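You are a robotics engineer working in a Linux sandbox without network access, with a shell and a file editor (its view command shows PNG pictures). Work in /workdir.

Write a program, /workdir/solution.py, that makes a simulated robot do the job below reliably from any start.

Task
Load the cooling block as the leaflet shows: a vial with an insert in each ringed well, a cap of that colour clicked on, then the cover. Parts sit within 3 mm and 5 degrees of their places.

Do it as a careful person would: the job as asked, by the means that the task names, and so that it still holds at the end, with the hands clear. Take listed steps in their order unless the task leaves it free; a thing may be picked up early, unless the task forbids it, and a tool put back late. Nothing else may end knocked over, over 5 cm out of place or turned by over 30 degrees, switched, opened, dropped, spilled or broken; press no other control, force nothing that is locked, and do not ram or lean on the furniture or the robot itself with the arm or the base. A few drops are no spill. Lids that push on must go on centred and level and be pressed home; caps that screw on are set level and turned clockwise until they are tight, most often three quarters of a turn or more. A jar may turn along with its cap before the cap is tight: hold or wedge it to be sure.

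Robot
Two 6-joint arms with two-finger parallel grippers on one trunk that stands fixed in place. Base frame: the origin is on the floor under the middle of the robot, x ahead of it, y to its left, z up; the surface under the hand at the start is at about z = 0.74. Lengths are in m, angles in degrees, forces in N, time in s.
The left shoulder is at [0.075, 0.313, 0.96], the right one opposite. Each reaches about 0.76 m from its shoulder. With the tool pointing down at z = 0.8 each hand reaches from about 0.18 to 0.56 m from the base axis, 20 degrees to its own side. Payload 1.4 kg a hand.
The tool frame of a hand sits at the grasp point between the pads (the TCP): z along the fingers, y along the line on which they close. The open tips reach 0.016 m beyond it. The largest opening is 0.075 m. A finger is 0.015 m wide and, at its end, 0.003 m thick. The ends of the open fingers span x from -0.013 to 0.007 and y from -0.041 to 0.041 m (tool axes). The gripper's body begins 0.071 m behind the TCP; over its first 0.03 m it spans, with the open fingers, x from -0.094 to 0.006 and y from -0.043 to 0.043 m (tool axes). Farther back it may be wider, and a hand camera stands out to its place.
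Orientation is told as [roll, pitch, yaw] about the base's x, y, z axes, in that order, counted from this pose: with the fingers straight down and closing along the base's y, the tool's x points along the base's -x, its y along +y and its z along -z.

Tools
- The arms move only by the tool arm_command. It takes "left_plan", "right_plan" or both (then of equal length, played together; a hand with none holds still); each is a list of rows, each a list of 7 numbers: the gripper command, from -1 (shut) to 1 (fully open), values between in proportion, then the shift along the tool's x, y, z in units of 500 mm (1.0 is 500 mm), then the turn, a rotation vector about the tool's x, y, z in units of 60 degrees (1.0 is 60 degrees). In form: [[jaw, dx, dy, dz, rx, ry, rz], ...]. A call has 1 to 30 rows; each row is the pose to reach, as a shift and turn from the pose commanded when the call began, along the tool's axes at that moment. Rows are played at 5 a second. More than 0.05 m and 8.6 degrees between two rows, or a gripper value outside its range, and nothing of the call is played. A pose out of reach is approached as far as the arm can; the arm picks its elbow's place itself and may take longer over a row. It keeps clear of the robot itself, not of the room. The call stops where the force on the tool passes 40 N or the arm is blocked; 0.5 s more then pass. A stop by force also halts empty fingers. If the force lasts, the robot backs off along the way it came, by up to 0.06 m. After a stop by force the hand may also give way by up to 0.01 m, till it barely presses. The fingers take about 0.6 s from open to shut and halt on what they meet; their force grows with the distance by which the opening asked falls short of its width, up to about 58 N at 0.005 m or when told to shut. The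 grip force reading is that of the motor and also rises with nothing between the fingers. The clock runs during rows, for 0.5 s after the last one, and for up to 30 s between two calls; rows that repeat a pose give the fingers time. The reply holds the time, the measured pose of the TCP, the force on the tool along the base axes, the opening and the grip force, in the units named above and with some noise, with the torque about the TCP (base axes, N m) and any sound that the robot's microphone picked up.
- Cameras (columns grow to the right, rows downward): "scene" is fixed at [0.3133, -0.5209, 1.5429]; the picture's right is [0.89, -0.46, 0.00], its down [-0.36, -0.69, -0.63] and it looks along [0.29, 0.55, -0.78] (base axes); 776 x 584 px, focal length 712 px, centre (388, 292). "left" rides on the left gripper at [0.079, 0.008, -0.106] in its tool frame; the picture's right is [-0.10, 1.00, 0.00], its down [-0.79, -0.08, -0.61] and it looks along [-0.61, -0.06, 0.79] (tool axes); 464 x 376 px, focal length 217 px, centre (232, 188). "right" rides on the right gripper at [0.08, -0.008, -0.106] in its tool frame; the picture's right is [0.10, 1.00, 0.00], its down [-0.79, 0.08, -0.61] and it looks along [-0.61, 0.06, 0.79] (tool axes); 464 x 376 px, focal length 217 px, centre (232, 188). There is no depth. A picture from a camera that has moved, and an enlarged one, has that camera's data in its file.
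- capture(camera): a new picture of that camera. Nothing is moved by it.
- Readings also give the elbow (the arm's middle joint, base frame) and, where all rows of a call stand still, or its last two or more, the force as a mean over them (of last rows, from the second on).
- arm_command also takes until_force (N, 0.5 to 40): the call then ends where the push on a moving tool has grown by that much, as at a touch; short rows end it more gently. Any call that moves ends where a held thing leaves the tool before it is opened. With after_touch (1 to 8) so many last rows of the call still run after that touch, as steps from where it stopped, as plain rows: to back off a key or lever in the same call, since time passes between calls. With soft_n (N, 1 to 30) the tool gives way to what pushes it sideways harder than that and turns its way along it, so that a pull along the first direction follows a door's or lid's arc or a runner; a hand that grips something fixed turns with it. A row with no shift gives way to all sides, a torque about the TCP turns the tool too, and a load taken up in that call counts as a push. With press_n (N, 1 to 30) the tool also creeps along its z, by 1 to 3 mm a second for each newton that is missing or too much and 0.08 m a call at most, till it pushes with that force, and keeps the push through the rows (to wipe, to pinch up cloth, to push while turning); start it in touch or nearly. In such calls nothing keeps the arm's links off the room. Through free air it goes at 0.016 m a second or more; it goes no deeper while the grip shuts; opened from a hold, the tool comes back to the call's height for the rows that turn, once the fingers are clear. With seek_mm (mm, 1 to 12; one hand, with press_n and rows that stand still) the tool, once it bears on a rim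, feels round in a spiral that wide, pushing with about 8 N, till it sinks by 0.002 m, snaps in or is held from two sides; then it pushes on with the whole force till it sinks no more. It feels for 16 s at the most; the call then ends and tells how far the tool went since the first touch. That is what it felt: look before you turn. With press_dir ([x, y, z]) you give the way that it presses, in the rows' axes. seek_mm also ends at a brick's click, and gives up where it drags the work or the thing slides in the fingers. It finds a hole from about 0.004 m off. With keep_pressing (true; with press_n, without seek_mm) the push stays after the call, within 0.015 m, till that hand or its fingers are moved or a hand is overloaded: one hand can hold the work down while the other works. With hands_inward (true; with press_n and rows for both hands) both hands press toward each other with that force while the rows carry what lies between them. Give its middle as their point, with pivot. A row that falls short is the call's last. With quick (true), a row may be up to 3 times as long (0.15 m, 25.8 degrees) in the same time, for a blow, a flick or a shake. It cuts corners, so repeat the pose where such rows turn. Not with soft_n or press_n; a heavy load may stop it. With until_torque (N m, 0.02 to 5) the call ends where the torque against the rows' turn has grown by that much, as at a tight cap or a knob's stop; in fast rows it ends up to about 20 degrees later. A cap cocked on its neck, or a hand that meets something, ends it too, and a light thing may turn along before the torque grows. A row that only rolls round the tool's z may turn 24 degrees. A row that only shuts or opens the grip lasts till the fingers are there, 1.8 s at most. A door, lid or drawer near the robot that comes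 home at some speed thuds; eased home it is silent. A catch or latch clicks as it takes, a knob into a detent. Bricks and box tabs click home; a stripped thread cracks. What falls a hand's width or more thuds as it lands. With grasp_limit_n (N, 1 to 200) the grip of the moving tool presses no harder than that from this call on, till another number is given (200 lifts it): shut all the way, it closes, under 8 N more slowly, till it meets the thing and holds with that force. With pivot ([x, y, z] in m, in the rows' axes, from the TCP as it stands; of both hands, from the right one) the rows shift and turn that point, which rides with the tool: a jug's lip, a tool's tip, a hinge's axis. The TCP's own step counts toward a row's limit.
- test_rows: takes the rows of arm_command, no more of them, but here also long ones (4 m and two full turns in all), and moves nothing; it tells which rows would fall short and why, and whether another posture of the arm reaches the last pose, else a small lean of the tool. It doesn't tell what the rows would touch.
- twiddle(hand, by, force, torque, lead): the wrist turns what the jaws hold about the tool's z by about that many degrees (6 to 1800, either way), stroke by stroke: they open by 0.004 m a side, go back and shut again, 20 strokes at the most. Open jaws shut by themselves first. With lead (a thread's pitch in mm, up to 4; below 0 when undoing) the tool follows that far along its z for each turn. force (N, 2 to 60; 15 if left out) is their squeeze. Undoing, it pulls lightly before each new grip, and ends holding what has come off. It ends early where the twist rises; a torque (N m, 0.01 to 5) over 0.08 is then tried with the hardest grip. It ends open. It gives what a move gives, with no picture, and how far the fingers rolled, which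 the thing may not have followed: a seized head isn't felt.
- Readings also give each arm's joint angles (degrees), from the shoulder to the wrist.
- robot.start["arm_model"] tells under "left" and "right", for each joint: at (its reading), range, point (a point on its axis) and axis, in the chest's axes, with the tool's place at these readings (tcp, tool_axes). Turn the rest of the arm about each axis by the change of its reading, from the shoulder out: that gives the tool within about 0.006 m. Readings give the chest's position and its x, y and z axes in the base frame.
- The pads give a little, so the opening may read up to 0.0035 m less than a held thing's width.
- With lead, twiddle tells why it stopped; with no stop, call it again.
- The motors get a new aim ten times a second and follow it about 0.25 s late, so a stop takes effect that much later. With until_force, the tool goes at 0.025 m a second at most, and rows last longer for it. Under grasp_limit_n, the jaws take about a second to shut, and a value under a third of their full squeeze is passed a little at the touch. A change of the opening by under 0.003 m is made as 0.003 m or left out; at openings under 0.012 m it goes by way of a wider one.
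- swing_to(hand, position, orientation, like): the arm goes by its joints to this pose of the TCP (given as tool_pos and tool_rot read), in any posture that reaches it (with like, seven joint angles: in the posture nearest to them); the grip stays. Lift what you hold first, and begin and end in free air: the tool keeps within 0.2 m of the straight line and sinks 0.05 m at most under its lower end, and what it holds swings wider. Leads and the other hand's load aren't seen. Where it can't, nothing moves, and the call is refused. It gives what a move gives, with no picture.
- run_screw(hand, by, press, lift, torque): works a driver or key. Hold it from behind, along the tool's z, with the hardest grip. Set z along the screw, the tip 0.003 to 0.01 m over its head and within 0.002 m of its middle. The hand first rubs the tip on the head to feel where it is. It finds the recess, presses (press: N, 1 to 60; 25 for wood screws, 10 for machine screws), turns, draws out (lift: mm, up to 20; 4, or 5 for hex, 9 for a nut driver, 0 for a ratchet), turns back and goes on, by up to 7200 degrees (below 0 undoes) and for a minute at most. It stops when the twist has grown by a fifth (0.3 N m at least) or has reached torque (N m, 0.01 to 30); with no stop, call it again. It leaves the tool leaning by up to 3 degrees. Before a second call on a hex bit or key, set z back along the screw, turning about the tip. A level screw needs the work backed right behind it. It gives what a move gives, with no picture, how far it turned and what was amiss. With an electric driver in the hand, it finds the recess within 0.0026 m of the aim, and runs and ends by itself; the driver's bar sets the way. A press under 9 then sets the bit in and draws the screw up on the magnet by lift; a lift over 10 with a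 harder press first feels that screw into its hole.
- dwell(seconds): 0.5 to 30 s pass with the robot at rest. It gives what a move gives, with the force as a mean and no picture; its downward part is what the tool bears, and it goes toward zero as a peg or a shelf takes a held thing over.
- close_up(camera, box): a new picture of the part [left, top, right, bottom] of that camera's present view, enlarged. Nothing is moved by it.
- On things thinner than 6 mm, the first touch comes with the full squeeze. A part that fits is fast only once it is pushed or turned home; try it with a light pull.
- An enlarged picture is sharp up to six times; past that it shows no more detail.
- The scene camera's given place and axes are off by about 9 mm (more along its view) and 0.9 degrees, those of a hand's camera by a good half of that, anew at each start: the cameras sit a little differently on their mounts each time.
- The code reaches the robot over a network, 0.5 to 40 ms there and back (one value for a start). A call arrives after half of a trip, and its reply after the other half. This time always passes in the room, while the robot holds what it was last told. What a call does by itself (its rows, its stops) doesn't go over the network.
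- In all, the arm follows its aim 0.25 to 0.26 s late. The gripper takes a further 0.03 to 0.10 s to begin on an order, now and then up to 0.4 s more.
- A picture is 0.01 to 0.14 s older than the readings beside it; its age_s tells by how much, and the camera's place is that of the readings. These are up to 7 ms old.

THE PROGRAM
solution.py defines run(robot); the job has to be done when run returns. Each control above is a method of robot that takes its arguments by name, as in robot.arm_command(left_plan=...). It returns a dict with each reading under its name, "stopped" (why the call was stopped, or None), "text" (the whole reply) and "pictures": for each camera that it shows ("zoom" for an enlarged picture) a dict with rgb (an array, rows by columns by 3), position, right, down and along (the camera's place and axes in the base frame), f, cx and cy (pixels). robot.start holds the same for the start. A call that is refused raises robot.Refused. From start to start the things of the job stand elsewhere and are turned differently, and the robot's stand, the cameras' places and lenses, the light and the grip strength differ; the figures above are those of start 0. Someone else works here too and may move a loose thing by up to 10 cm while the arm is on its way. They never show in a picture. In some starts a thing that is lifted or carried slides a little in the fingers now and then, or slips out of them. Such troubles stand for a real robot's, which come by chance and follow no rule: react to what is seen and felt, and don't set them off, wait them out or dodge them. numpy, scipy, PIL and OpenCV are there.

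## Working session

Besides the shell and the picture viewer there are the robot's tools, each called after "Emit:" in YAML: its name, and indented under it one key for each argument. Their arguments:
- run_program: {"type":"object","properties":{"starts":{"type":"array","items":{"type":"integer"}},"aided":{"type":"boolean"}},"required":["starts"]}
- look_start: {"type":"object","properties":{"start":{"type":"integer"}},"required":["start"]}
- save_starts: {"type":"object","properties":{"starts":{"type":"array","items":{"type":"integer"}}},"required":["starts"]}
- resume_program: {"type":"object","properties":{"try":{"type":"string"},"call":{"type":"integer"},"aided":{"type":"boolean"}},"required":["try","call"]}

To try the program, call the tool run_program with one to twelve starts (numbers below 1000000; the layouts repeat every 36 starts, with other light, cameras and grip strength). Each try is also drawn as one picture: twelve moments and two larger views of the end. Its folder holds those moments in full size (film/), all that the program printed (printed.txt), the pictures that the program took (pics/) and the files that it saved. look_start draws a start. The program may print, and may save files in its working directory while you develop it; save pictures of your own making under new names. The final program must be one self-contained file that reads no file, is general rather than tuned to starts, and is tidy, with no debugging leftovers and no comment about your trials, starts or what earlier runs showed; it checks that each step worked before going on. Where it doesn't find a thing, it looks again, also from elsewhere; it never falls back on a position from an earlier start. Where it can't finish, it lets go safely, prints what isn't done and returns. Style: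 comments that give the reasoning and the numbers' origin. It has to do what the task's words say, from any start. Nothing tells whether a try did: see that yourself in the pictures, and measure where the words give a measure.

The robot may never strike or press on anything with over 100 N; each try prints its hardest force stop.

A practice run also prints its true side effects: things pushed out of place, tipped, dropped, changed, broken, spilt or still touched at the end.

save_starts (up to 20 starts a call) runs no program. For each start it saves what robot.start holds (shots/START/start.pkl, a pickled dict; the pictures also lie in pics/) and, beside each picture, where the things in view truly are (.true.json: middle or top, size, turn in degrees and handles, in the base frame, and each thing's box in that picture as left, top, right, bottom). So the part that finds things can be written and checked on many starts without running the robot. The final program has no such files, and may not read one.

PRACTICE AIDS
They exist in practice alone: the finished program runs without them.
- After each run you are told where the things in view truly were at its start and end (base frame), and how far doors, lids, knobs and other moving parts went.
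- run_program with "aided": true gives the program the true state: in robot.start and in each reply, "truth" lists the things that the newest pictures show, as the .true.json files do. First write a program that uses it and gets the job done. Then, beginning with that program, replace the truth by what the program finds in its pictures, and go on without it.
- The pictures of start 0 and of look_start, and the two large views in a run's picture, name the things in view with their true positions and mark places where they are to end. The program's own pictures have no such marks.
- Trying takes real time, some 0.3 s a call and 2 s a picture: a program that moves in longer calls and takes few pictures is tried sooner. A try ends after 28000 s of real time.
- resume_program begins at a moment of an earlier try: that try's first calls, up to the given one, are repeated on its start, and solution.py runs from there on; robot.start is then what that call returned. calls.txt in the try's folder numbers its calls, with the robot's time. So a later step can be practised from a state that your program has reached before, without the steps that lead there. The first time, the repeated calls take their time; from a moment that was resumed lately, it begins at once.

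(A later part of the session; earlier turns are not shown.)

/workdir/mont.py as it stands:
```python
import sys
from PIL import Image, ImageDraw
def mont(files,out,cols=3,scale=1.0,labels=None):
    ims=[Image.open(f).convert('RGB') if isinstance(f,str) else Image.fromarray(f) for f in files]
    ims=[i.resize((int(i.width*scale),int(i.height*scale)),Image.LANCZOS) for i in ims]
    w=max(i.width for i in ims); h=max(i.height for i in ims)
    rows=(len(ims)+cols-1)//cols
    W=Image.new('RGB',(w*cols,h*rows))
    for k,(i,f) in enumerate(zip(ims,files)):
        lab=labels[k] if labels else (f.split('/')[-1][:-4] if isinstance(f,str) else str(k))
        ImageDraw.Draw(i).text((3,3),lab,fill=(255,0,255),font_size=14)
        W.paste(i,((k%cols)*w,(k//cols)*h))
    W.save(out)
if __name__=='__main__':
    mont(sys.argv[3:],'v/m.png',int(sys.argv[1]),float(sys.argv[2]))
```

Emit:
run_program:
  starts: [163,209,184,190,191,192,193,181,176,179,174,180]

```text
start 163: the program ran to its end; ended at 535 s after 395 calls; force stops 0; side effects: none; picture: runs/026_start163/film.png
truly, at the start (base frame, m): amber vial middle [0.576, 0.185, 0.77], turned -90.0 degrees; vial insert middle [0.532, 0.185, 0.768], turned -90.0 degrees; amber vial middle [0.576, 0.14, 0.77], turned -90.0 degrees; vial insert middle [0.532, 0.14, 0.768], turned -90.0 degrees; amber vial middle [0.563, 0.049, 0.747], turned -8.0 degrees; vial insert middle [0.532, 0.095, 0.768], turned -90.0 degrees; clear block cover middle [0.535, -0.324, 0.781], turned -87.0 degrees; red snap cap middle [0.492, 0.095, 0.752], turned -90.0 degrees; yellow snap cap middle [0.502, 0.189, 0.752], turned 127.0 degrees; green snap cap middle [0.502, 0.155, 0.752], turned -173.0 degrees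; vial cooling block middle [0.54, -0.06, 0.753], turned -90.0 degrees; cover board middle [0.482, -0.28, 0.744], turned -86.0 degrees; vial board middle [0.54, 0.14, 0.752], turned -90.0 degrees
truly, at the end (base frame, m): amber vial middle [0.51, -0.091, 0.77], turned -112.0 degrees; vial insert middle [0.51, -0.09, 0.771], turned -112.0 degrees; amber vial middle [0.55, -0.051, 0.77], turned -103.0 degrees; vial insert middle [0.511, -0.01, 0.771], turned -104.0 degrees; amber vial middle [0.51, -0.01, 0.77], turned 13.0 degrees; vial insert middle [0.549, -0.051, 0.771], turned -96.0 degrees; clear block cover middle [0.54, -0.061, 0.783], turned -90.0 degrees; red snap cap middle [0.51, -0.01, 0.79], turned -97.0 degrees; yellow snap cap middle [0.55, -0.051, 0.79], turned 108.0 degrees; green snap cap middle [0.51, -0.091, 0.79], turned 162.0 degrees; cover board middle [0.482, -0.28, 0.744], turned -86.0 degrees; vial board middle [0.54, 0.138, 0.752], turned -90.0 degrees; yellow duster middle [0.658, 0.346, 0.757], its own corners [[0.551, 0.416, 0.741], [0.555, 0.313, 0.741], [0.747, 0.337, 0.741], [0.698, 0.455, 0.741]], 33% lying open; vial cooling block middle [0.54, -0.06, 0.753], turned -90.0 degrees
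the yellow cap: the left arm was stopped: stopped in row 4 (left hand): the arm was blocked; the commanded pose is now the measured one
done 390 438

start 209: the program ran to its end; ended at 672 s after 477 calls; force stops 0; side effects: none; picture: runs/026_start209/film.png
truly, at the start (base frame, m): amber vial middle [0.569, 0.318, 0.77], turned -91.0 degrees; vial insert middle [0.525, 0.319, 0.768], turned -91.0 degrees; amber vial middle [0.568, 0.273, 0.77], turned -91.0 degrees; vial insert middle [0.524, 0.274, 0.768], turned -91.0 degrees; amber vial middle [0.568, 0.228, 0.77], turned -91.0 degrees; vial insert middle [0.524, 0.229, 0.768], turned -91.0 degrees; clear block cover middle [0.546, -0.075, 0.78], turned 13.0 degrees; red snap cap middle [0.484, 0.229, 0.752], turned -91.0 degrees; yellow snap cap middle [0.485, 0.319, 0.752], turned -91.0 degrees; green snap cap middle [0.482, 0.287, 0.752], turned 108.0 degrees; vial cooling block middle [0.54, 0.09, 0.753], turned -90.0 degrees; vial board middle [0.532, 0.274, 0.752], turned -91.0 degrees; cover board middle [0.547, -0.129, 0.744], turned -85.0 degrees
truly, at the end (base frame, m): amber vial middle [0.398, 0.06, 0.748], turned -88.0 degrees; vial insert middle [0.49, 0.138, 0.771], turned -136.0 degrees; amber vial middle [0.49, 0.138, 0.77], turned -108.0 degrees; vial insert middle [0.519, 0.089, 0.771], turned -120.0 degrees; amber vial middle [0.519, 0.09, 0.77], turned -114.0 degrees; vial insert middle [0.399, 0.06, 0.747], turned -88.0 degrees; clear block cover middle [0.243, -0.315, 0.775], turned 37.0 degrees; red snap cap middle [0.49, 0.138, 0.79], turned -114.0 degrees; yellow snap cap middle [0.519, 0.09, 0.79], turned -126.0 degrees; green snap cap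 middle [0.418, 0.062, 0.748], turned 94.0 degrees; vial board middle [0.533, 0.274, 0.752], turned -90.0 degrees; cover board middle [0.547, -0.13, 0.744], turned -85.0 degrees; vial cooling block middle [0.506, 0.082, 0.753], turned -105.0 degrees; yellow duster middle [0.658, 0.496, 0.757], its own corners [[0.551, 0.566, 0.741], [0.555, 0.463, 0.741], [0.747, 0.487, 0.741], [0.698, 0.605, 0.741]], 33% lying open
the cover: the block isn't where it was
the cover: the right arm was stopped: stopped (right hand): the held thing left the tool; the commanded pose is now the measured one
the cover: the right arm was stopped: stopped in row 3 (right hand): the arm was blocked; the commanded pose is now the measured one
the cover: the right arm was stopped: row 6 (row 6: the arm would meet the robot's body; short by 0.008 m and 2.0 degrees)
the cover: the right arm was stopped: row 20 (row 20: the arm would meet the robot's body; short by 0.01 m and 1.0 degrees)
the cover: the right arm was stopped: row 19 (row 19: the arm would meet the robot's body; short by 0.029 m and 2.0 degrees)
the cover: it found no way there; nothing moved
the cover: it found no way there; nothing moved
Traceback (most recent call last):
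  File "/workdir/dev.py", line 43, in run
    dump(job,r,k); job.log('#### step',k,step[0],round(time.time()-t0)); job.complete(*step)
                                                                         ~~~~~~~~~~~~^^^^^^^
  File "/workdir/core.py", line 2110, in complete
    raise Trouble(f"{ATTEMPTS} attempts failed")
core.Trouble: 8 attempts failed

start 184: the program ran to its end; ended at 541 s after 408 calls; force stops 0; side effects: none; picture: runs/026_start184/film.png
truly, at the start (base frame, m): amber vial middle [0.526, 0.185, 0.77], turned -90.0 degrees; vial insert middle [0.482, 0.185, 0.768], turned -90.0 degrees; amber vial middle [0.526, 0.14, 0.77], turned -90.0 degrees; vial insert middle [0.482, 0.14, 0.768], turned -90.0 degrees; amber vial middle [0.535, 0.049, 0.747], turned 171.0 degrees; vial insert middle [0.482, 0.095, 0.768], turned -90.0 degrees; clear block cover middle [0.544, -0.281, 0.783], turned 160.0 degrees; red snap cap middle [0.442, 0.095, 0.752], turned -90.0 degrees; yellow snap cap middle [0.442, 0.185, 0.752], turned -90.0 degrees; green snap cap middle [0.433, 0.126, 0.752], turned -70.0 degrees; vial cooling block middle [0.49, -0.06, 0.753], turned -90.0 degrees; cover board middle [0.506, -0.244, 0.744], turned -92.0 degrees; vial board middle [0.49, 0.14, 0.752], turned -90.0 degrees; yellow duster middle [0.608, 0.346, 0.757], its own corners [[0.501, 0.416, 0.741], [0.504, 0.314, 0.741], [0.697, 0.337, 0.741], [0.648, 0.455, 0.741]], 33% lying open
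truly, at the end (base frame, m): amber vial middle [0.5, -0.05, 0.77], turned -108.0 degrees; vial insert middle [0.46, -0.091, 0.771], turned -116.0 degrees; amber vial middle [0.46, -0.091, 0.77], turned -108.0 degrees; vial insert middle [0.46, -0.01, 0.771], turned -119.0 degrees; amber vial middle [0.46, -0.01, 0.77], turned -126.0 degrees; vial insert middle [0.5, -0.05, 0.771], turned -98.0 degrees; clear block cover middle [0.489, -0.061, 0.783], turned -90.0 degrees; red snap cap middle [0.46, -0.01, 0.79], turned -96.0 degrees; yellow snap cap middle [0.5, -0.05, 0.79], turned -108.0 degrees; green snap cap middle [0.46, -0.091, 0.79], turned -84.0 degrees; cover board middle [0.506, -0.244, 0.744], turned -92.0 degrees; vial board middle [0.49, 0.14, 0.752], turned -90.0 degrees; yellow duster middle [0.608, 0.346, 0.757], its own corners [[0.501, 0.416, 0.741], [0.504, 0.314, 0.741], [0.697, 0.337, 0.741], [0.648, 0.455, 0.741]], 33% lying open; vial cooling block middle [0.49, -0.06, 0.753], turned -90.0 degrees
done 404 433

start 190: the program ran to its end; ended at 522 s after 383 calls; force stops 0; side effects: none; picture: runs/026_start190/film.png
truly, at the start (base frame, m): amber vial middle [0.567, 0.191, 0.77], turned -93.0 degrees; vial insert middle [0.523, 0.194, 0.768], turned -93.0 degrees; amber vial middle [0.586, 0.121, 0.77], turned 164.0 degrees; vial insert middle [0.52, 0.149, 0.768], turned -93.0 degrees; amber vial middle [0.548, 0.056, 0.747], turned 4.0 degrees; vial insert middle [0.518, 0.104, 0.768], turned -93.0 degrees; clear block cover middle [0.481, -0.244, 0.783], turned -170.0 degrees; red snap cap middle [0.493, 0.12, 0.752], turned 86.0 degrees; yellow snap cap middle [0.483, 0.196, 0.752], turned -93.0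 degrees; green snap cap middle [0.48, 0.151, 0.752], turned -93.0 degrees; vial board middle [0.528, 0.149, 0.752], turned -93.0 degrees; vial cooling block middle [0.54, -0.06, 0.753], turned -90.0 degrees; cover board middle [0.543, -0.239, 0.744], turned -98.0 degrees; yellow duster middle [0.658, 0.346, 0.757], its own corners [[0.551, 0.416, 0.741], [0.555, 0.313, 0.741], [0.747, 0.337, 0.741], [0.698, 0.455, 0.741]], 33% lying open
truly, at the end (base frame, m): amber vial middle [0.55, -0.051, 0.77], turned -114.0 degrees; vial insert middle [0.51, -0.09, 0.771], turned -109.0 degrees; amber vial middle [0.51, -0.091, 0.77], turned 146.0 degrees; vial insert middle [0.51, -0.01, 0.771], turned -105.0 degrees; amber vial middle [0.51, -0.01, 0.77], turned 79.0 degrees; clear block cover middle [0.539, -0.061, 0.783], turned -90.0 degrees; red snap cap middle [0.51, -0.01, 0.79], turned 33.0 degrees; yellow snap cap middle [0.55, -0.051, 0.79], turned -107.0 degrees; green snap cap middle [0.51, -0.091, 0.79], turned -111.0 degrees; cover board middle [0.543, -0.239, 0.744], turned -98.0 degrees; vial board middle [0.528, 0.149, 0.752], turned -93.0 degrees; yellow duster middle [0.658, 0.346, 0.757], its own corners [[0.551, 0.416, 0.741], [0.555, 0.313, 0.741], [0.747, 0.337, 0.741], [0.698, 0.455, 0.741]], 33% lying open; vial cooling block middle [0.54, -0.06, 0.753], turned -90.0 degrees
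done 379 433

start 191: the program ran to its end; ended at 528 s after 406 calls; force stops 0; side effects: none; picture: runs/026_start191/film.png
truly, at the start (base frame, m): amber vial middle [0.53, 0.14, 0.77], turned -87.0 degrees; vial insert middle [0.486, 0.138, 0.768], turned -87.0 degrees; amber vial middle [0.513, 0.092, 0.77], turned 92.0 degrees; vial insert middle [0.489, 0.093, 0.768], turned -87.0 degrees; amber vial middle [0.515, 0.051, 0.77], turned -90.0 degrees; vial insert middle [0.492, 0.048, 0.768], turned -87.0 degrees; clear block cover middle [0.527, -0.278, 0.782], turned -107.0 degrees; red snap cap middle [0.452, 0.046, 0.752], turned -87.0 degrees; yellow snap cap middle [0.446, 0.135, 0.752], turned -87.0 degrees; green snap cap middle [0.449, 0.091, 0.752], turned -87.0 degrees; vial cooling block middle [0.49, -0.11, 0.753], turned -90.0 degrees; vial board middle [0.497, 0.093, 0.752], turned -87.0 degrees; cover board middle [0.479, -0.316, 0.744], turned -82.0 degrees
truly, at the end (base frame, m): amber vial middle [0.5, -0.101, 0.77], turned -108.0 degrees; vial insert middle [0.46, -0.06, 0.771], turned -108.0 degrees; amber vial middle [0.46, -0.141, 0.77], turned 67.0 degrees; vial insert middle [0.46, -0.14, 0.771], turned -104.0 degrees; amber vial middle [0.46, -0.061, 0.77], turned -119.0 degrees; vial insert middle [0.5, -0.101, 0.771], turned -95.0 degrees; clear block cover middle [0.491, -0.111, 0.783], turned -90.0 degrees; red snap cap middle [0.46, -0.061, 0.79], turned -89.0 degrees; yellow snap cap middle [0.5, -0.101, 0.79], turned -109.0 degrees; green snap cap middle [0.46, -0.141, 0.79], turned -140.0 degrees; cover board middle [0.479, -0.316, 0.744], turned -82.0 degrees; yellow duster middle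 [0.608, 0.296, 0.757], its own corners [[0.501, 0.366, 0.741], [0.505, 0.263, 0.741], [0.697, 0.287, 0.741], [0.648, 0.405, 0.741]], 33% lying open; vial cooling block middle [0.49, -0.11, 0.753], turned -90.0 degrees; vial board middle [0.497, 0.094, 0.752], turned -87.0 degrees; vial set leaflet middle [0.74, -0.125, 0.873], turned -94.0 degrees
the green cap: it isn't where it was
the green cap: it doesn't show in its place
done 402 430

start 192: the program ran to its end; ended at 453 s after 361 calls; force stops 0; side effects: none; picture: runs/026_start192/film.png
truly, at the start (base frame, m): amber vial middle [0.517, 0.178, 0.77], turned -79.0 degrees; vial insert middle [0.474, 0.169, 0.768], turned -79.0 degrees; amber vial middle [0.526, 0.134, 0.77], turned -79.0 degrees; vial insert middle [0.483, 0.125, 0.768], turned -79.0 degrees; amber vial middle [0.535, 0.089, 0.77], turned -79.0 degrees; vial insert middle [0.492, 0.081, 0.768], turned -79.0 degrees; clear block cover middle [0.462, -0.309, 0.782], turned -142.0 degrees; red snap cap middle [0.452, 0.073, 0.752], turned -79.0 degrees; yellow snap cap middle [0.435, 0.162, 0.752], turned -79.0 degrees; green snap cap middle [0.444, 0.117, 0.752], turned -79.0 degrees; vial cooling block middle [0.49, -0.06, 0.753], turned -90.0 degrees; cover board middle [0.519, -0.264, 0.744], turned -96.0 degrees; vial board middle [0.491, 0.127, 0.752], turned -79.0 degrees; yellow duster middle [0.608, 0.346, 0.757], its own corners [[0.501, 0.416, 0.741], [0.505, 0.313, 0.741], [0.697, 0.337, 0.741], [0.648, 0.455, 0.741]], 33% lying open
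truly, at the end (base frame, m): amber vial middle [0.46, -0.09, 0.77], turned -106.0 degrees; vial insert middle [0.46, -0.011, 0.771], turned -95.0 degrees; amber vial middle [0.46, -0.01, 0.77], turned -92.0 degrees; vial insert middle [0.46, -0.09, 0.771], turned -99.0 degrees; amber vial middle [0.5, -0.05, 0.77], turned -88.0 degrees; vial insert middle [0.499, -0.05, 0.771], turned -80.0 degrees; clear block cover middle [0.49, -0.06, 0.783], turned -90.0 degrees; red snap cap middle [0.46, -0.01, 0.79], turned -84.0 degrees; yellow snap cap middle [0.5, -0.05, 0.79], turned -92.0 degrees; green snap cap middle [0.46, -0.09, 0.79], turned -89.0 degrees; cover board middle [0.519, -0.264, 0.744], turned -96.0 degrees; vial board middle [0.491, 0.127, 0.752], turned -79.0 degrees; yellow duster middle [0.608, 0.346, 0.757], its own corners [[0.501, 0.416, 0.741], [0.505, 0.313, 0.741], [0.697, 0.337, 0.741], [0.648, 0.455, 0.741]], 33% lying open; vial cooling block middle [0.49, -0.06, 0.753], turned -90.0 degrees
done 357 383

start 193: the program ran to its end; ended at 473 s after 361 calls; force stops 0; side effects: none; picture: runs/026_start193/film.png
truly, at the start (base frame, m): amber vial middle [0.546, 0.157, 0.77], turned 169.0 degrees; vial insert middle [0.482, 0.138, 0.768], turned -87.0 degrees; amber vial middle [0.528, 0.095, 0.77], turned -87.0 degrees; vial insert middle [0.484, 0.093, 0.768], turned -87.0 degrees; amber vial middle [0.455, 0.024, 0.77], turned -33.0 degrees; vial insert middle [0.487, 0.048, 0.768], turned -87.0 degrees; clear block cover middle [0.456, -0.289, 0.783], turned -116.0 degrees; red snap cap middle [0.457, 0.059, 0.752], turned 119.0 degrees; yellow snap cap middle [0.442, 0.136, 0.752], turned -87.0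 degrees; green snap cap middle [0.549, 0.125, 0.752], turned -95.0 degrees; vial cooling block middle [0.49, -0.11, 0.753], turned -90.0 degrees; cover board middle [0.462, -0.322, 0.744], turned -86.0 degrees; vial board middle [0.492, 0.093, 0.752], turned -87.0 degrees; vial set leaflet middle [0.718, -0.14, 0.873], turned -96.0 degrees
truly, at the end (base frame, m): amber vial middle [0.46, -0.06, 0.77], turned 147.0 degrees; vial insert middle [0.46, -0.141, 0.771], turned -110.0 degrees; amber vial middle [0.46, -0.141, 0.77], turned -105.0 degrees; vial insert middle [0.459, -0.06, 0.771], turned -97.0 degrees; amber vial middle [0.5, -0.1, 0.77], turned -36.0 degrees; vial insert middle [0.5, -0.1, 0.771], turned -93.0 degrees; clear block cover middle [0.49, -0.111, 0.783], turned -90.0 degrees; red snap cap middle [0.46, -0.06, 0.79], turned 97.0 degrees; yellow snap cap middle [0.5, -0.1, 0.79], turned -103.0 degrees; green snap cap middle [0.46, -0.141, 0.79], turned -134.0 degrees; cover board middle [0.462, -0.322, 0.744], turned -86.0 degrees; yellow duster middle [0.608, 0.296, 0.757], its own corners [[0.501, 0.366, 0.741], [0.505, 0.263, 0.741], [0.697, 0.287, 0.741], [0.648, 0.405, 0.741]], 33% lying open; vial cooling block middle [0.49, -0.11, 0.753], turned -90.0 degrees; vial board middle [0.492, 0.093, 0.752], turned -87.0 degrees; vial set leaflet middle [0.718, -0.14, 0.873], turned -96.0 degrees
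the green cap: the left arm was stopped: stopped in row 4 (left hand): the arm was blocked; the commanded pose is now the measured one
done 357 391

start 181: the program ran to its end; ended at 518 s after 395 calls; force stops 0; side effects: none; picture: runs/026_start181/film.png
truly, at the start (base frame, m): amber vial middle [0.535, 0.239, 0.77], turned -91.0 degrees; vial insert middle [0.491, 0.24, 0.768], turned -91.0 degrees; amber vial middle [0.534, 0.194, 0.77], turned -91.0 degrees; vial insert middle [0.49, 0.195, 0.768], turned -91.0 degrees; amber vial middle [0.523, 0.103, 0.747], turned -10.0 degrees; vial insert middle [0.49, 0.15, 0.768], turned -91.0 degrees; clear block cover middle [0.496, -0.23, 0.783], turned -166.0 degrees; red snap cap middle [0.45, 0.151, 0.752], turned -91.0 degrees; yellow snap cap middle [0.451, 0.241, 0.752], turned -91.0 degrees; green snap cap middle [0.45, 0.196, 0.752], turned -91.0 degrees; vial cooling block middle [0.49, -0.01, 0.753], turned -90.0 degrees; cover board middle [0.498, -0.191, 0.744], turned -84.0 degrees; vial board middle [0.498, 0.195, 0.752], turned -91.0 degrees; vial set leaflet middle [0.706, -0.003, 0.873], turned -85.0 degrees
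truly, at the end (base frame, m): amber vial middle [0.5, 0.0, 0.77], turned -96.0 degrees; amber vial middle [0.46, -0.04, 0.77], turned -112.0 degrees; vial insert middle [0.46, 0.04, 0.771], turned -110.0 degrees; amber vial middle [0.46, 0.04, 0.77], turned 45.0 degrees; vial insert middle [0.46, -0.04, 0.771], turned -107.0 degrees; clear block cover middle [0.49, -0.011, 0.783], turned -90.0 degrees; red snap cap middle [0.46, 0.04, 0.79], turned -102.0 degrees; yellow snap cap middle [0.5, 0.0, 0.79], turned -109.0 degrees; green snap cap middle [0.46, -0.04, 0.79], turned -111.0 degrees; vial board middle [0.498, 0.195, 0.752], turned -91.0 degrees; cover board middle [0.498, -0.191, 0.744], turned -84.0 degrees; yellow duster middle [0.608, 0.396, 0.757], its own corners [[0.501, 0.466, 0.741], [0.505, 0.363, 0.741], [0.697, 0.387, 0.741], [0.648, 0.505, 0.741]], 33% lying open; vial cooling block middle [0.49, -0.01, 0.753], turned -90.0 degrees
done 391 412

start 176: the program ran to its end; ended at 554 s after 419 calls; force stops 0; side effects: none; picture: runs/026_start176/film.png
truly, at the start (base frame, m): amber vial middle [0.523, 0.237, 0.77], turned -91.0 degrees; vial insert middle [0.479, 0.237, 0.768], turned -91.0 degrees; amber vial middle [0.522, 0.192, 0.77], turned -91.0 degrees; vial insert middle [0.478, 0.192, 0.768], turned -91.0 degrees; amber vial middle [0.51, 0.101, 0.747], turned 9.0 degrees; vial insert middle [0.477, 0.147, 0.768], turned -91.0 degrees; clear block cover middle [0.502, -0.263, 0.782], turned 73.0 degrees; red snap cap middle [0.437, 0.148, 0.752], turned -91.0 degrees; yellow snap cap middle [0.439, 0.238, 0.752], turned -91.0 degrees; green snap cap middle [0.438, 0.193, 0.752], turned -91.0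 degrees; vial cooling block middle [0.49, -0.01, 0.753], turned -90.0 degrees; cover board middle [0.48, -0.228, 0.744], turned -101.0 degrees; vial board middle [0.486, 0.192, 0.752], turned -91.0 degrees; vial set leaflet middle [0.732, -0.098, 0.873], turned -103.0 degrees; yellow duster middle [0.608, 0.396, 0.757], its own corners [[0.501, 0.466, 0.741], [0.504, 0.364, 0.741], [0.697, 0.387, 0.741], [0.648, 0.505, 0.741]], 33% lying open
truly, at the end (base frame, m): amber vial middle [0.46, -0.04, 0.77], turned -117.0 degrees; vial insert middle [0.499, 0.001, 0.771], turned -107.0 degrees; amber vial middle [0.5, 0.001, 0.77], turned -104.0 degrees; vial insert middle [0.46, 0.04, 0.771], turned -105.0 degrees; amber vial middle [0.46, 0.04, 0.77], turned 62.0 degrees; vial insert middle [0.46, -0.04, 0.771], turned -102.0 degrees; clear block cover middle [0.491, -0.01, 0.783], turned 90.0 degrees; red snap cap middle [0.46, 0.04, 0.79], turned -100.0 degrees; yellow snap cap middle [0.5, 0.001, 0.79], turned -108.0 degrees; green snap cap middle [0.46, -0.04, 0.79], turned -110.0 degrees; cover board middle [0.48, -0.228, 0.744], turned -101.0 degrees; vial board middle [0.486, 0.192, 0.752], turned -91.0 degrees; yellow duster middle [0.608, 0.396, 0.757], its own corners [[0.501, 0.466, 0.741], [0.504, 0.364, 0.741], [0.697, 0.387, 0.741], [0.648, 0.505, 0.741]], 33% lying open; vial cooling block middle [0.49, -0.01, 0.753], turned -90.0 degrees
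done 415 441

start 179: the program ran to its end; ended at 523 s after 396 calls; force stops 0; side effects: none; picture: runs/026_start179/film.png
truly, at the start (base frame, m): amber vial middle [0.437, 0.211, 0.77], turned -52.0 degrees; vial insert middle [0.483, 0.226, 0.768], turned -86.0 degrees; amber vial middle [0.53, 0.184, 0.77], turned -86.0 degrees; vial insert middle [0.486, 0.181, 0.768], turned -86.0 degrees; amber vial middle [0.533, 0.139, 0.77], turned -86.0 degrees; vial insert middle [0.489, 0.136, 0.768], turned -86.0 degrees; clear block cover middle [0.482, -0.28, 0.783], turned 82.0 degrees; red snap cap middle [0.449, 0.133, 0.752], turned -86.0 degrees; yellow snap cap middle [0.438, 0.255, 0.748], turned -177.0 degrees; green snap cap middle [0.446, 0.178, 0.752], turned -86.0 degrees; vial board middle [0.494, 0.181, 0.752], turned -86.0 degrees; vial cooling block middle [0.49, -0.01, 0.753], turned -90.0 degrees; cover board middle [0.481, -0.229, 0.744], turned -120.0 degrees; yellow duster middle [0.608, 0.396, 0.757], its own corners [[0.501, 0.466, 0.741], [0.505, 0.363, 0.741], [0.697, 0.387, 0.741], [0.648, 0.505, 0.741]], 33% lying open
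truly, at the end (base frame, m): amber vial middle [0.46, 0.04, 0.77], turned -64.0 degrees; vial insert middle [0.46, -0.04, 0.771], turned -125.0 degrees; amber vial middle [0.46, -0.04, 0.77], turned -109.0 degrees; vial insert middle [0.46, 0.04, 0.771], turned -104.0 degrees; amber vial middle [0.5, 0.0, 0.77], turned -97.0 degrees; vial insert middle [0.5, -0.001, 0.771], turned -95.0 degrees; clear block cover middle [0.49, -0.011, 0.783], turned 91.0 degrees; red snap cap middle [0.46, 0.04, 0.79], turned -99.0 degrees; yellow snap cap middle [0.5, 0.0, 0.79], turned -42.0 degrees; green snap cap middle [0.46, -0.04, 0.79], turned -108.0 degrees; cover board middle [0.481, -0.229, 0.744], turned -120.0 degrees; vial board middle [0.495, 0.181, 0.752], turned -86.0 degrees; yellow duster middle [0.608, 0.396, 0.757], its own corners [[0.501, 0.466, 0.741], [0.505, 0.363, 0.741], [0.697, 0.387, 0.741], [0.648, 0.505, 0.741]], 33% lying open; vial cooling block middle [0.49, -0.01, 0.753], turned -90.0 degrees; vial set leaflet middle [0.739, -0.116, 0.873], turned -78.0 degrees
done 392 418

start 174: the program ran to its end; ended at 490 s after 375 calls; force stops 0; side effects: none; picture: runs/026_start174/film.png
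truly, at the start (base frame, m): amber vial middle [0.577, 0.333, 0.77], turned -81.0 degrees; vial insert middle [0.534, 0.326, 0.768], turned -81.0 degrees; amber vial middle [0.584, 0.289, 0.77], turned -81.0 degrees; vial insert middle [0.541, 0.282, 0.768], turned -81.0 degrees; amber vial middle [0.592, 0.245, 0.77], turned -81.0 degrees; vial insert middle [0.548, 0.237, 0.768], turned -81.0 degrees; clear block cover middle [0.574, -0.153, 0.783], turned -20.0 degrees; red snap cap middle [0.509, 0.231, 0.752], turned -81.0 degrees; yellow snap cap middle [0.494, 0.32, 0.752], turned -81.0 degrees; green snap cap middle [0.502, 0.275, 0.752], turned -81.0 degrees; vial board middle [0.549, 0.283, 0.752], turned -81.0 degrees; vial cooling block middle [0.54, 0.09, 0.753], turned -90.0 degrees; cover board middle [0.556, -0.106, 0.744], turned -75.0 degrees
truly, at the end (base frame, m): amber vial middle [0.51, 0.06, 0.77], turned -106.0 degrees; vial insert middle [0.51, 0.141, 0.771], turned -98.0 degrees; amber vial middle [0.51, 0.14, 0.77], turned -94.0 degrees; vial insert middle [0.51, 0.06, 0.771], turned -102.0 degrees; amber vial middle [0.55, 0.1, 0.77], turned -90.0 degrees; vial insert middle [0.549, 0.1, 0.771], turned -94.0 degrees; clear block cover middle [0.541, 0.09, 0.783], turned 90.0 degrees; red snap cap middle [0.51, 0.14, 0.79], turned -89.0 degrees; yellow snap cap middle [0.55, 0.1, 0.79], turned -84.0 degrees; green snap cap middle [0.51, 0.06, 0.79], turned -100.0 degrees; vial board middle [0.549, 0.284, 0.752], turned -81.0 degrees; vial cooling block middle [0.54, 0.09, 0.753], turned -90.0 degrees; cover board middle [0.556, -0.106, 0.744], turned -75.0 degrees; yellow duster middle [0.658, 0.496, 0.757], its own corners [[0.551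, 0.566, 0.741], [0.554, 0.464, 0.741], [0.747, 0.487, 0.741], [0.698, 0.605, 0.741]], 33% lying open; vial set leaflet middle [0.771, 0.162, 0.873], turned -88.0 degrees
done 371 407

start 180: the program ran to its end; ended at 619 s after 479 calls; force stops 0; side effects: none; picture: runs/026_start180/film.png
truly, at the start (base frame, m): amber vial middle [0.581, 0.2, 0.77], turned -91.0 degrees; vial insert middle [0.537, 0.2, 0.768], turned -91.0 degrees; amber vial middle [0.581, 0.155, 0.77], turned -91.0 degrees; vial insert middle [0.537, 0.155, 0.768], turned -91.0 degrees; amber vial middle [0.56, 0.124, 0.77], turned 93.0 degrees; vial insert middle [0.536, 0.11, 0.768], turned -91.0 degrees; clear block cover middle [0.538, -0.216, 0.781], turned 4.0 degrees; red snap cap middle [0.503, 0.091, 0.752], turned 25.0 degrees; yellow snap cap middle [0.497, 0.201, 0.752], turned -91.0 degrees; green snap cap middle [0.497, 0.156, 0.752], turned -91.0 degrees; vial board middle [0.545, 0.155, 0.752], turned -91.0 degrees; vial cooling block middle [0.54, -0.06, 0.753], turned -90.0 degrees; cover board middle [0.482, -0.276, 0.744], turned -95.0 degrees; yellow duster middle [0.658, 0.346, 0.757], its own corners [[0.551, 0.416, 0.741], [0.555, 0.313, 0.741], [0.747, 0.337, 0.741], [0.698, 0.455, 0.741]], 33% lying open
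truly, at the end (base frame, m): amber vial middle [0.55, -0.05, 0.77], turned -108.0 degrees; vial insert middle [0.509, -0.09, 0.771], turned -115.0 degrees; amber vial middle [0.51, -0.09, 0.77], turned -110.0 degrees; vial insert middle [0.51, -0.011, 0.771], turned -104.0 degrees; amber vial middle [0.51, -0.01, 0.77], turned 114.0 degrees; vial insert middle [0.55, -0.051, 0.771], turned -107.0 degrees; clear block cover middle [0.539, -0.061, 0.783], turned 90.0 degrees; red snap cap middle [0.51, -0.01, 0.79], turned 19.0 degrees; yellow snap cap middle [0.55, -0.05, 0.79], turned -107.0 degrees; green snap cap middle [0.51, -0.09, 0.79], turned -109.0 degrees; cover board middle [0.482, -0.276, 0.744], turned -95.0 degrees; vial board middle [0.546, 0.156, 0.752], turned -91.0 degrees; yellow duster middle [0.658, 0.346, 0.757], its own corners [[0.551, 0.416, 0.741], [0.555, 0.313, 0.741], [0.747, 0.337, 0.741], [0.698, 0.455, 0.741]], 33% lying open; vial cooling block middle [0.54, -0.06, 0.753], turned -90.0 degrees
the insert in the green well: as it is held it can't be put in
the insert in the green well: as it is held it can't be put in
the insert in the green well: as it is held it can't be put in
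the insert in the green well: as it is held it can't be put in
done 475 477
```

View /workdir/runs/026_start209/film.png

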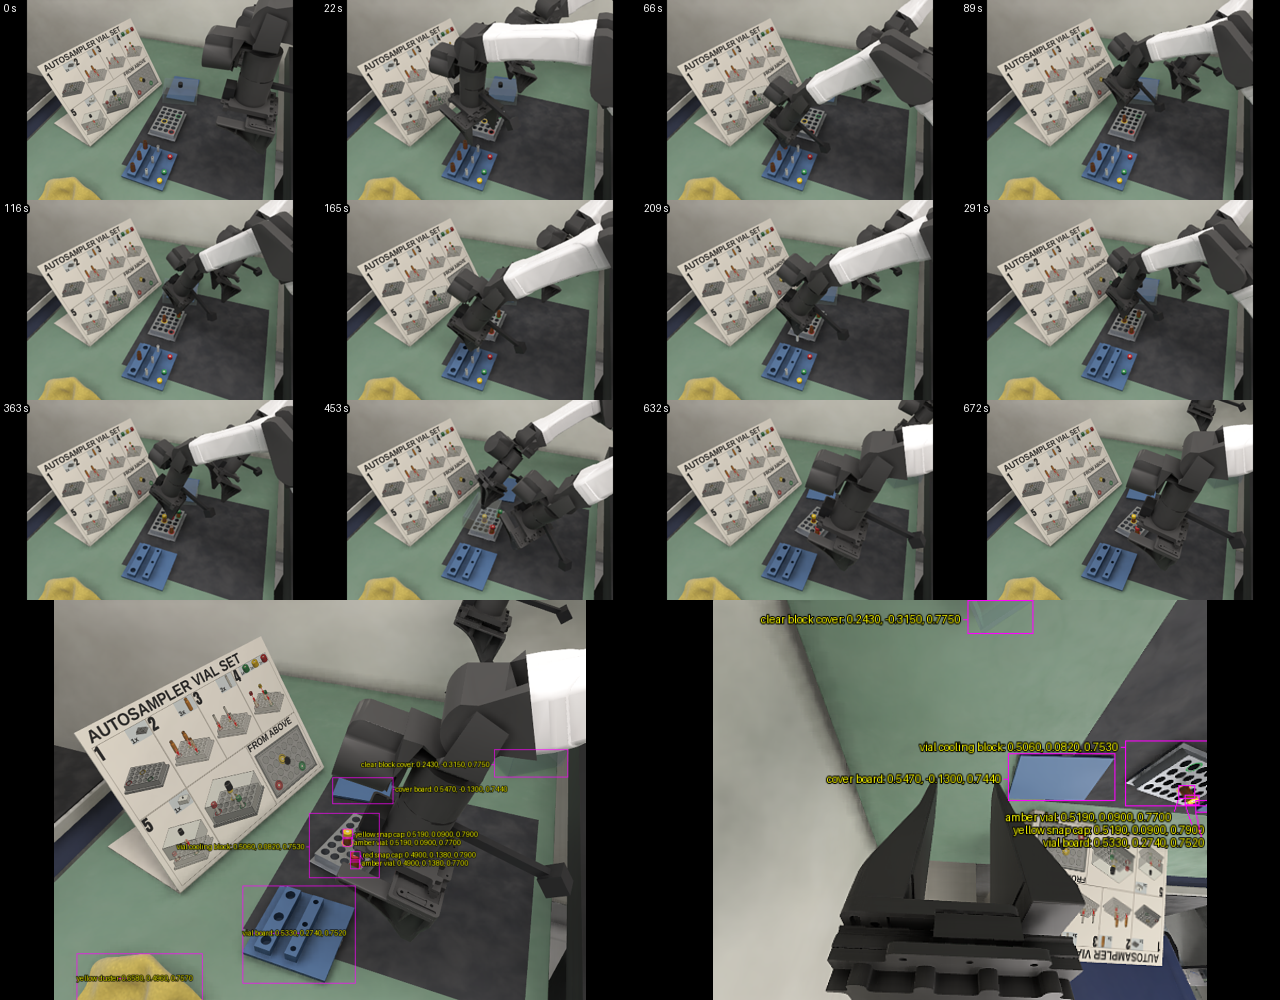

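```bash
cd /workdir && cat lg.py; grep -n "cover\|step 9" runs/026_start209/log.txt | head; awk '/step 9/{f=1} f' runs/026_start209/log.txt | cut -c1-220 | head -70
```

```text
import sys,re,glob
d=sorted(glob.glob(f'runs/*_start{sys.argv[1]}'))[-1] if sys.argv[1].isdigit() else sys.argv[1]
a,b=(int(sys.argv[2]),int(sys.argv[3])) if len(sys.argv)>3 else (0,10**9)
skip=sys.argv[4] if len(sys.argv)>4 else 'XXXX'
for l in open(d+'/log.txt'):
    m=re.match(r'\[(\d+)\]',l)
    if m and not a<=int(m.group(1))<=b: continue
    if re.search(skip,l): continue
    print(re.sub(r'\s+',' ',l).replace('[ ','[').replace(' ]',']')[:200])
4:[52] cover [ 0.54 -0.11  0.74] (array([540.61, -80.33, 743.12]), 13.606035110780704, 4.82)
213:[298] #### step 9 the cover 322
214:[298] == pick cover az -15.3 lean 48.0 0.0276 [ 1.  0. 13.] gap 56.9 cost 2.3
215:[303] look cover False 0.789 [526] [  1.78  -1.22   1.06  -6.81   4.95 -11.51]
216:[305] look cover False 0.776 [541] [-0.79  0.92 -0.44 -0.91  0.27  2.2 ]
244:[347] TROUBLE the cover the block isn't where it was
245:[351] TROUBLE the cover the right arm was stopped: stopped (right hand): the held thing left the tool; the commanded pose is now the measured one
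246:[352] TROUBLE the cover the right arm was stopped: stopped in row 3 (right hand): the arm was blocked; the commanded pose is now the measured one
250:[373] cover [ 0.34 -0.3   0.74] None
251:[384] cover [ 0.5  -0.12  0.74] None
[298] #### step 9 the cover 322
[298] == pick cover az -15.3 lean 48.0 0.0276 [ 1.  0. 13.] gap 56.9 cost 2.3
[303] look cover False 0.789 [526] [  1.78  -1.22   1.06  -6.81   4.95 -11.51]
[305] look cover False 0.776 [541] [-0.79  0.92 -0.44 -0.91  0.27  2.2 ]
[306] at grasp [ 0.09  0.58  0.85  0.68 -4.27 -1.43]
[307] grip 17.4
[316] way in: az 61.6 lean 46.3
[319] held [0.72 0.41] [547 509] [ -2.09  -0.68   2.96 -27.26 -31.42 -39.59]
[319] error [-14.03 -16.64  45.91] turn [ 1.31 -0.98  2.58] [6.7 3.7 0.2]
[321] no registration right
[322] held [0.65 0.43] [533 511] [  1.79   0.15   1.23 -22.59  -3.58 -16.84]
[322] error [-11.54 -10.54 -19.02] turn [-1.47  2.31  1.43] [ 5.9  3.9 -2.4]
[324] no registration right
[325] held [0.71 0.41] [549 523] [  -8.19    2.86    6.07  -67.69 -157.    -14.15]
[325] error [24.83 16.88 49.03] turn [12.36 -8.86  3.15] [6.6 1.9 4.4]
[328] held [0.55 0.43] [543 521] [ 12.7   13.8   -7.48 -60.32  72.89  18.01]
[328] error [-13.33 -15.31  22.6 ] turn [-0.35 -0.15 -0.24] [ 2.8 -1.7  7.2]
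[331] held [0.51 0.46] [549 576] [  4.54   0.94   6.08 -16.38  47.77 -10.88]
[331] error [-2.   -8.68 12.  ] turn [-0.82  0.36  0.06] [ 1.5 -2.7  9.9]
[334] held [0.46 0.49] [541 555] [-1.37  0.19  0.46 10.73  9.54 -9.82]
[334] error [ 4.63 11.23 -0.23] turn [ 0.33 -1.99  0.29] [-4.2 -4.1  3.9]
[337] held [0.5  0.45] [538 563] [  1.58  -0.85   4.13  17.31  -4.77 -24.71]
[337] error [ 6.59  7.87 -9.05] turn [-0.39 -1.87 -0.06] [ 2.  -0.5  2.4]
[340] no registration left
[340] held [0.48 0.47] [540 568] [  7.34   9.97   4.36  53.04 -21.08 -10.3 ]
[340] error [ -6.04  -9.25 -18.76] turn [-2.78 -0.61 -0.54] [4.3 1.1 3.6]
[343] no registration left
[343] held [0.53 0.44] [455 494] [ 14.11  -1.9    0.25 124.55  19.7   -1.63]
[343] error [-16.19 -30.8  -21.27] turn [-6.13 -3.12 -2.89] [6.5 3.2 3.5]
[346] no registration right
[347] no registration left
[347] TROUBLE the cover the block isn't where it was
[351] TROUBLE the cover the right arm was stopped: stopped (right hand): the held thing left the tool; the commanded pose is now the measured one
[352] TROUBLE the cover the right arm was stopped: stopped in row 3 (right hand): the arm was blocked; the commanded pose is now the measured one
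[358] block moved [ -33.62   -5.43   -0.      0.      0.   -253.04]
[362] no registration right
[363] placed [0.   0.19] [106  27] [-0.81 -0.46 -0.05 -0.74  0.67  0.  ]
[373] cover [ 0.34 -0.3   0.74] None
[384] cover [ 0.5  -0.12  0.74] None
[393] cover [0.5  0.06 0.74] None
[402] cover [ 0.32 -0.04  0.74] None
[411] cover [ 0.46 -0.09  0.74] None
[420] cover [ 0.45 -0.26  0.74] None
[435] cover [0.32 0.18 0.74] None
[444] cover [ 0.32 -0.26  0.74] (array([ 236.66, -320.78,  741.63]), 37.35584819846278, 0.737)
[444] == pick cover az -6.8 lean 36.0 0.0276 [ 1.  0. 13.] gap 177.1 cost 0.667
[445] TROUBLE the cover the right arm was stopped: row 6 (row 6: the arm would meet the robot's body; short by 0.008 m and 2.0 degrees)
[455] no registration right
[456] placed [0.   0.37] [106  54] [-0.29 -2.5   2.23 -6.14  8.76 -0.  ]
[456] == pick cover az 13.2 lean 36.0 0.0276 [ 1.  0. 13.] gap 177.0 cost 1
[458] TROUBLE the cover the right arm was stopped: row 20 (row 20: the arm would meet the robot's body; short by 0.01 m and 1.0 degrees)
[464] no registration right
[465] placed [0.   0.27] [106  70] [ 1.81  0.56  1.76 -2.23  5.65 -0.  ]
[465] == pick cover az 33.2 lean 44.0 0.0276 [ 1.  0. 13.] gap 176.1 cost 2.0
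[467] TROUBLE the cover the right arm was stopped: row 19 (row 19: the arm would meet the robot's body; short by 0.029 m and 2.0 degrees)
[470] TROUBLE the cover it found no way there; nothing moved
[473] TROUBLE the cover it found no way there; nothing moved
Traceback (most recent call last):
  File "/workdir/dev.py", line 43, in run
    dump(job,r,k); job.log('#### step',k,step[0],round(time.time()-t0)); job.complete(*step)
                                                                         ~~~~~~~~~~~~^^^^^^^
  File "/workdir/core.py", line 2110, in complete
    raise Trouble(f"{ATTEMPTS} attempts failed")
core.Trouble: 8 attempts failed
```

```bash
cd /workdir && cat sf.py; ls runs/026_start209/fits | awk -F_ '$1>=303 && $1<=331' | tr '\n' ' '; python sf.py runs/026_start209 319,322,325,328 2 0.8; cat t28.py
```

```text
import sys,glob
from mont import mont
d=sys.argv[1]; fs=[]
for n in sys.argv[2].split(','):
    g=sorted(glob.glob(f'{d}/fits/{int(n.split(":")[0]):04d}_*.jpg')); fs+=[g[int(n.split(':')[1])]] if ':' in n else g[:1]
mont(fs,'v/m.png',int(sys.argv[3]) if len(sys.argv)>3 else 1,float(sys.argv[4]) if len(sys.argv)>4 else 1)
0303_191.jpg 0305_192.jpg 0319_193.jpg 0319_194.jpg 0322_195.jpg 0322_196.jpg 0325_197.jpg 0325_198.jpg 0328_199.jpg 0328_200.jpg 0331_201.jpg 0331_202.jpg import sys,harness,numpy as np
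r=harness.Replay(sys.argv[1]); side=sys.argv[2]
for i in range(int(sys.argv[3]),int(sys.argv[4])+1):
    n,kw,x=r.log[i-1]
    if isinstance(x,tuple): print(i,n,x,kw); continue
    if side+'_tool_pos' in x: print(i,n,len(kw.get(side+'_plan',[])),x[side+'_tool_pos'],x[side+'_tool_rot'],'F',x[side+'_contact_force'],'T',x[side+'_ft_torque'],x[side+'_joint angles'],'other',x[('right' if side=='left' else 'left')+'_contact_force'])
```

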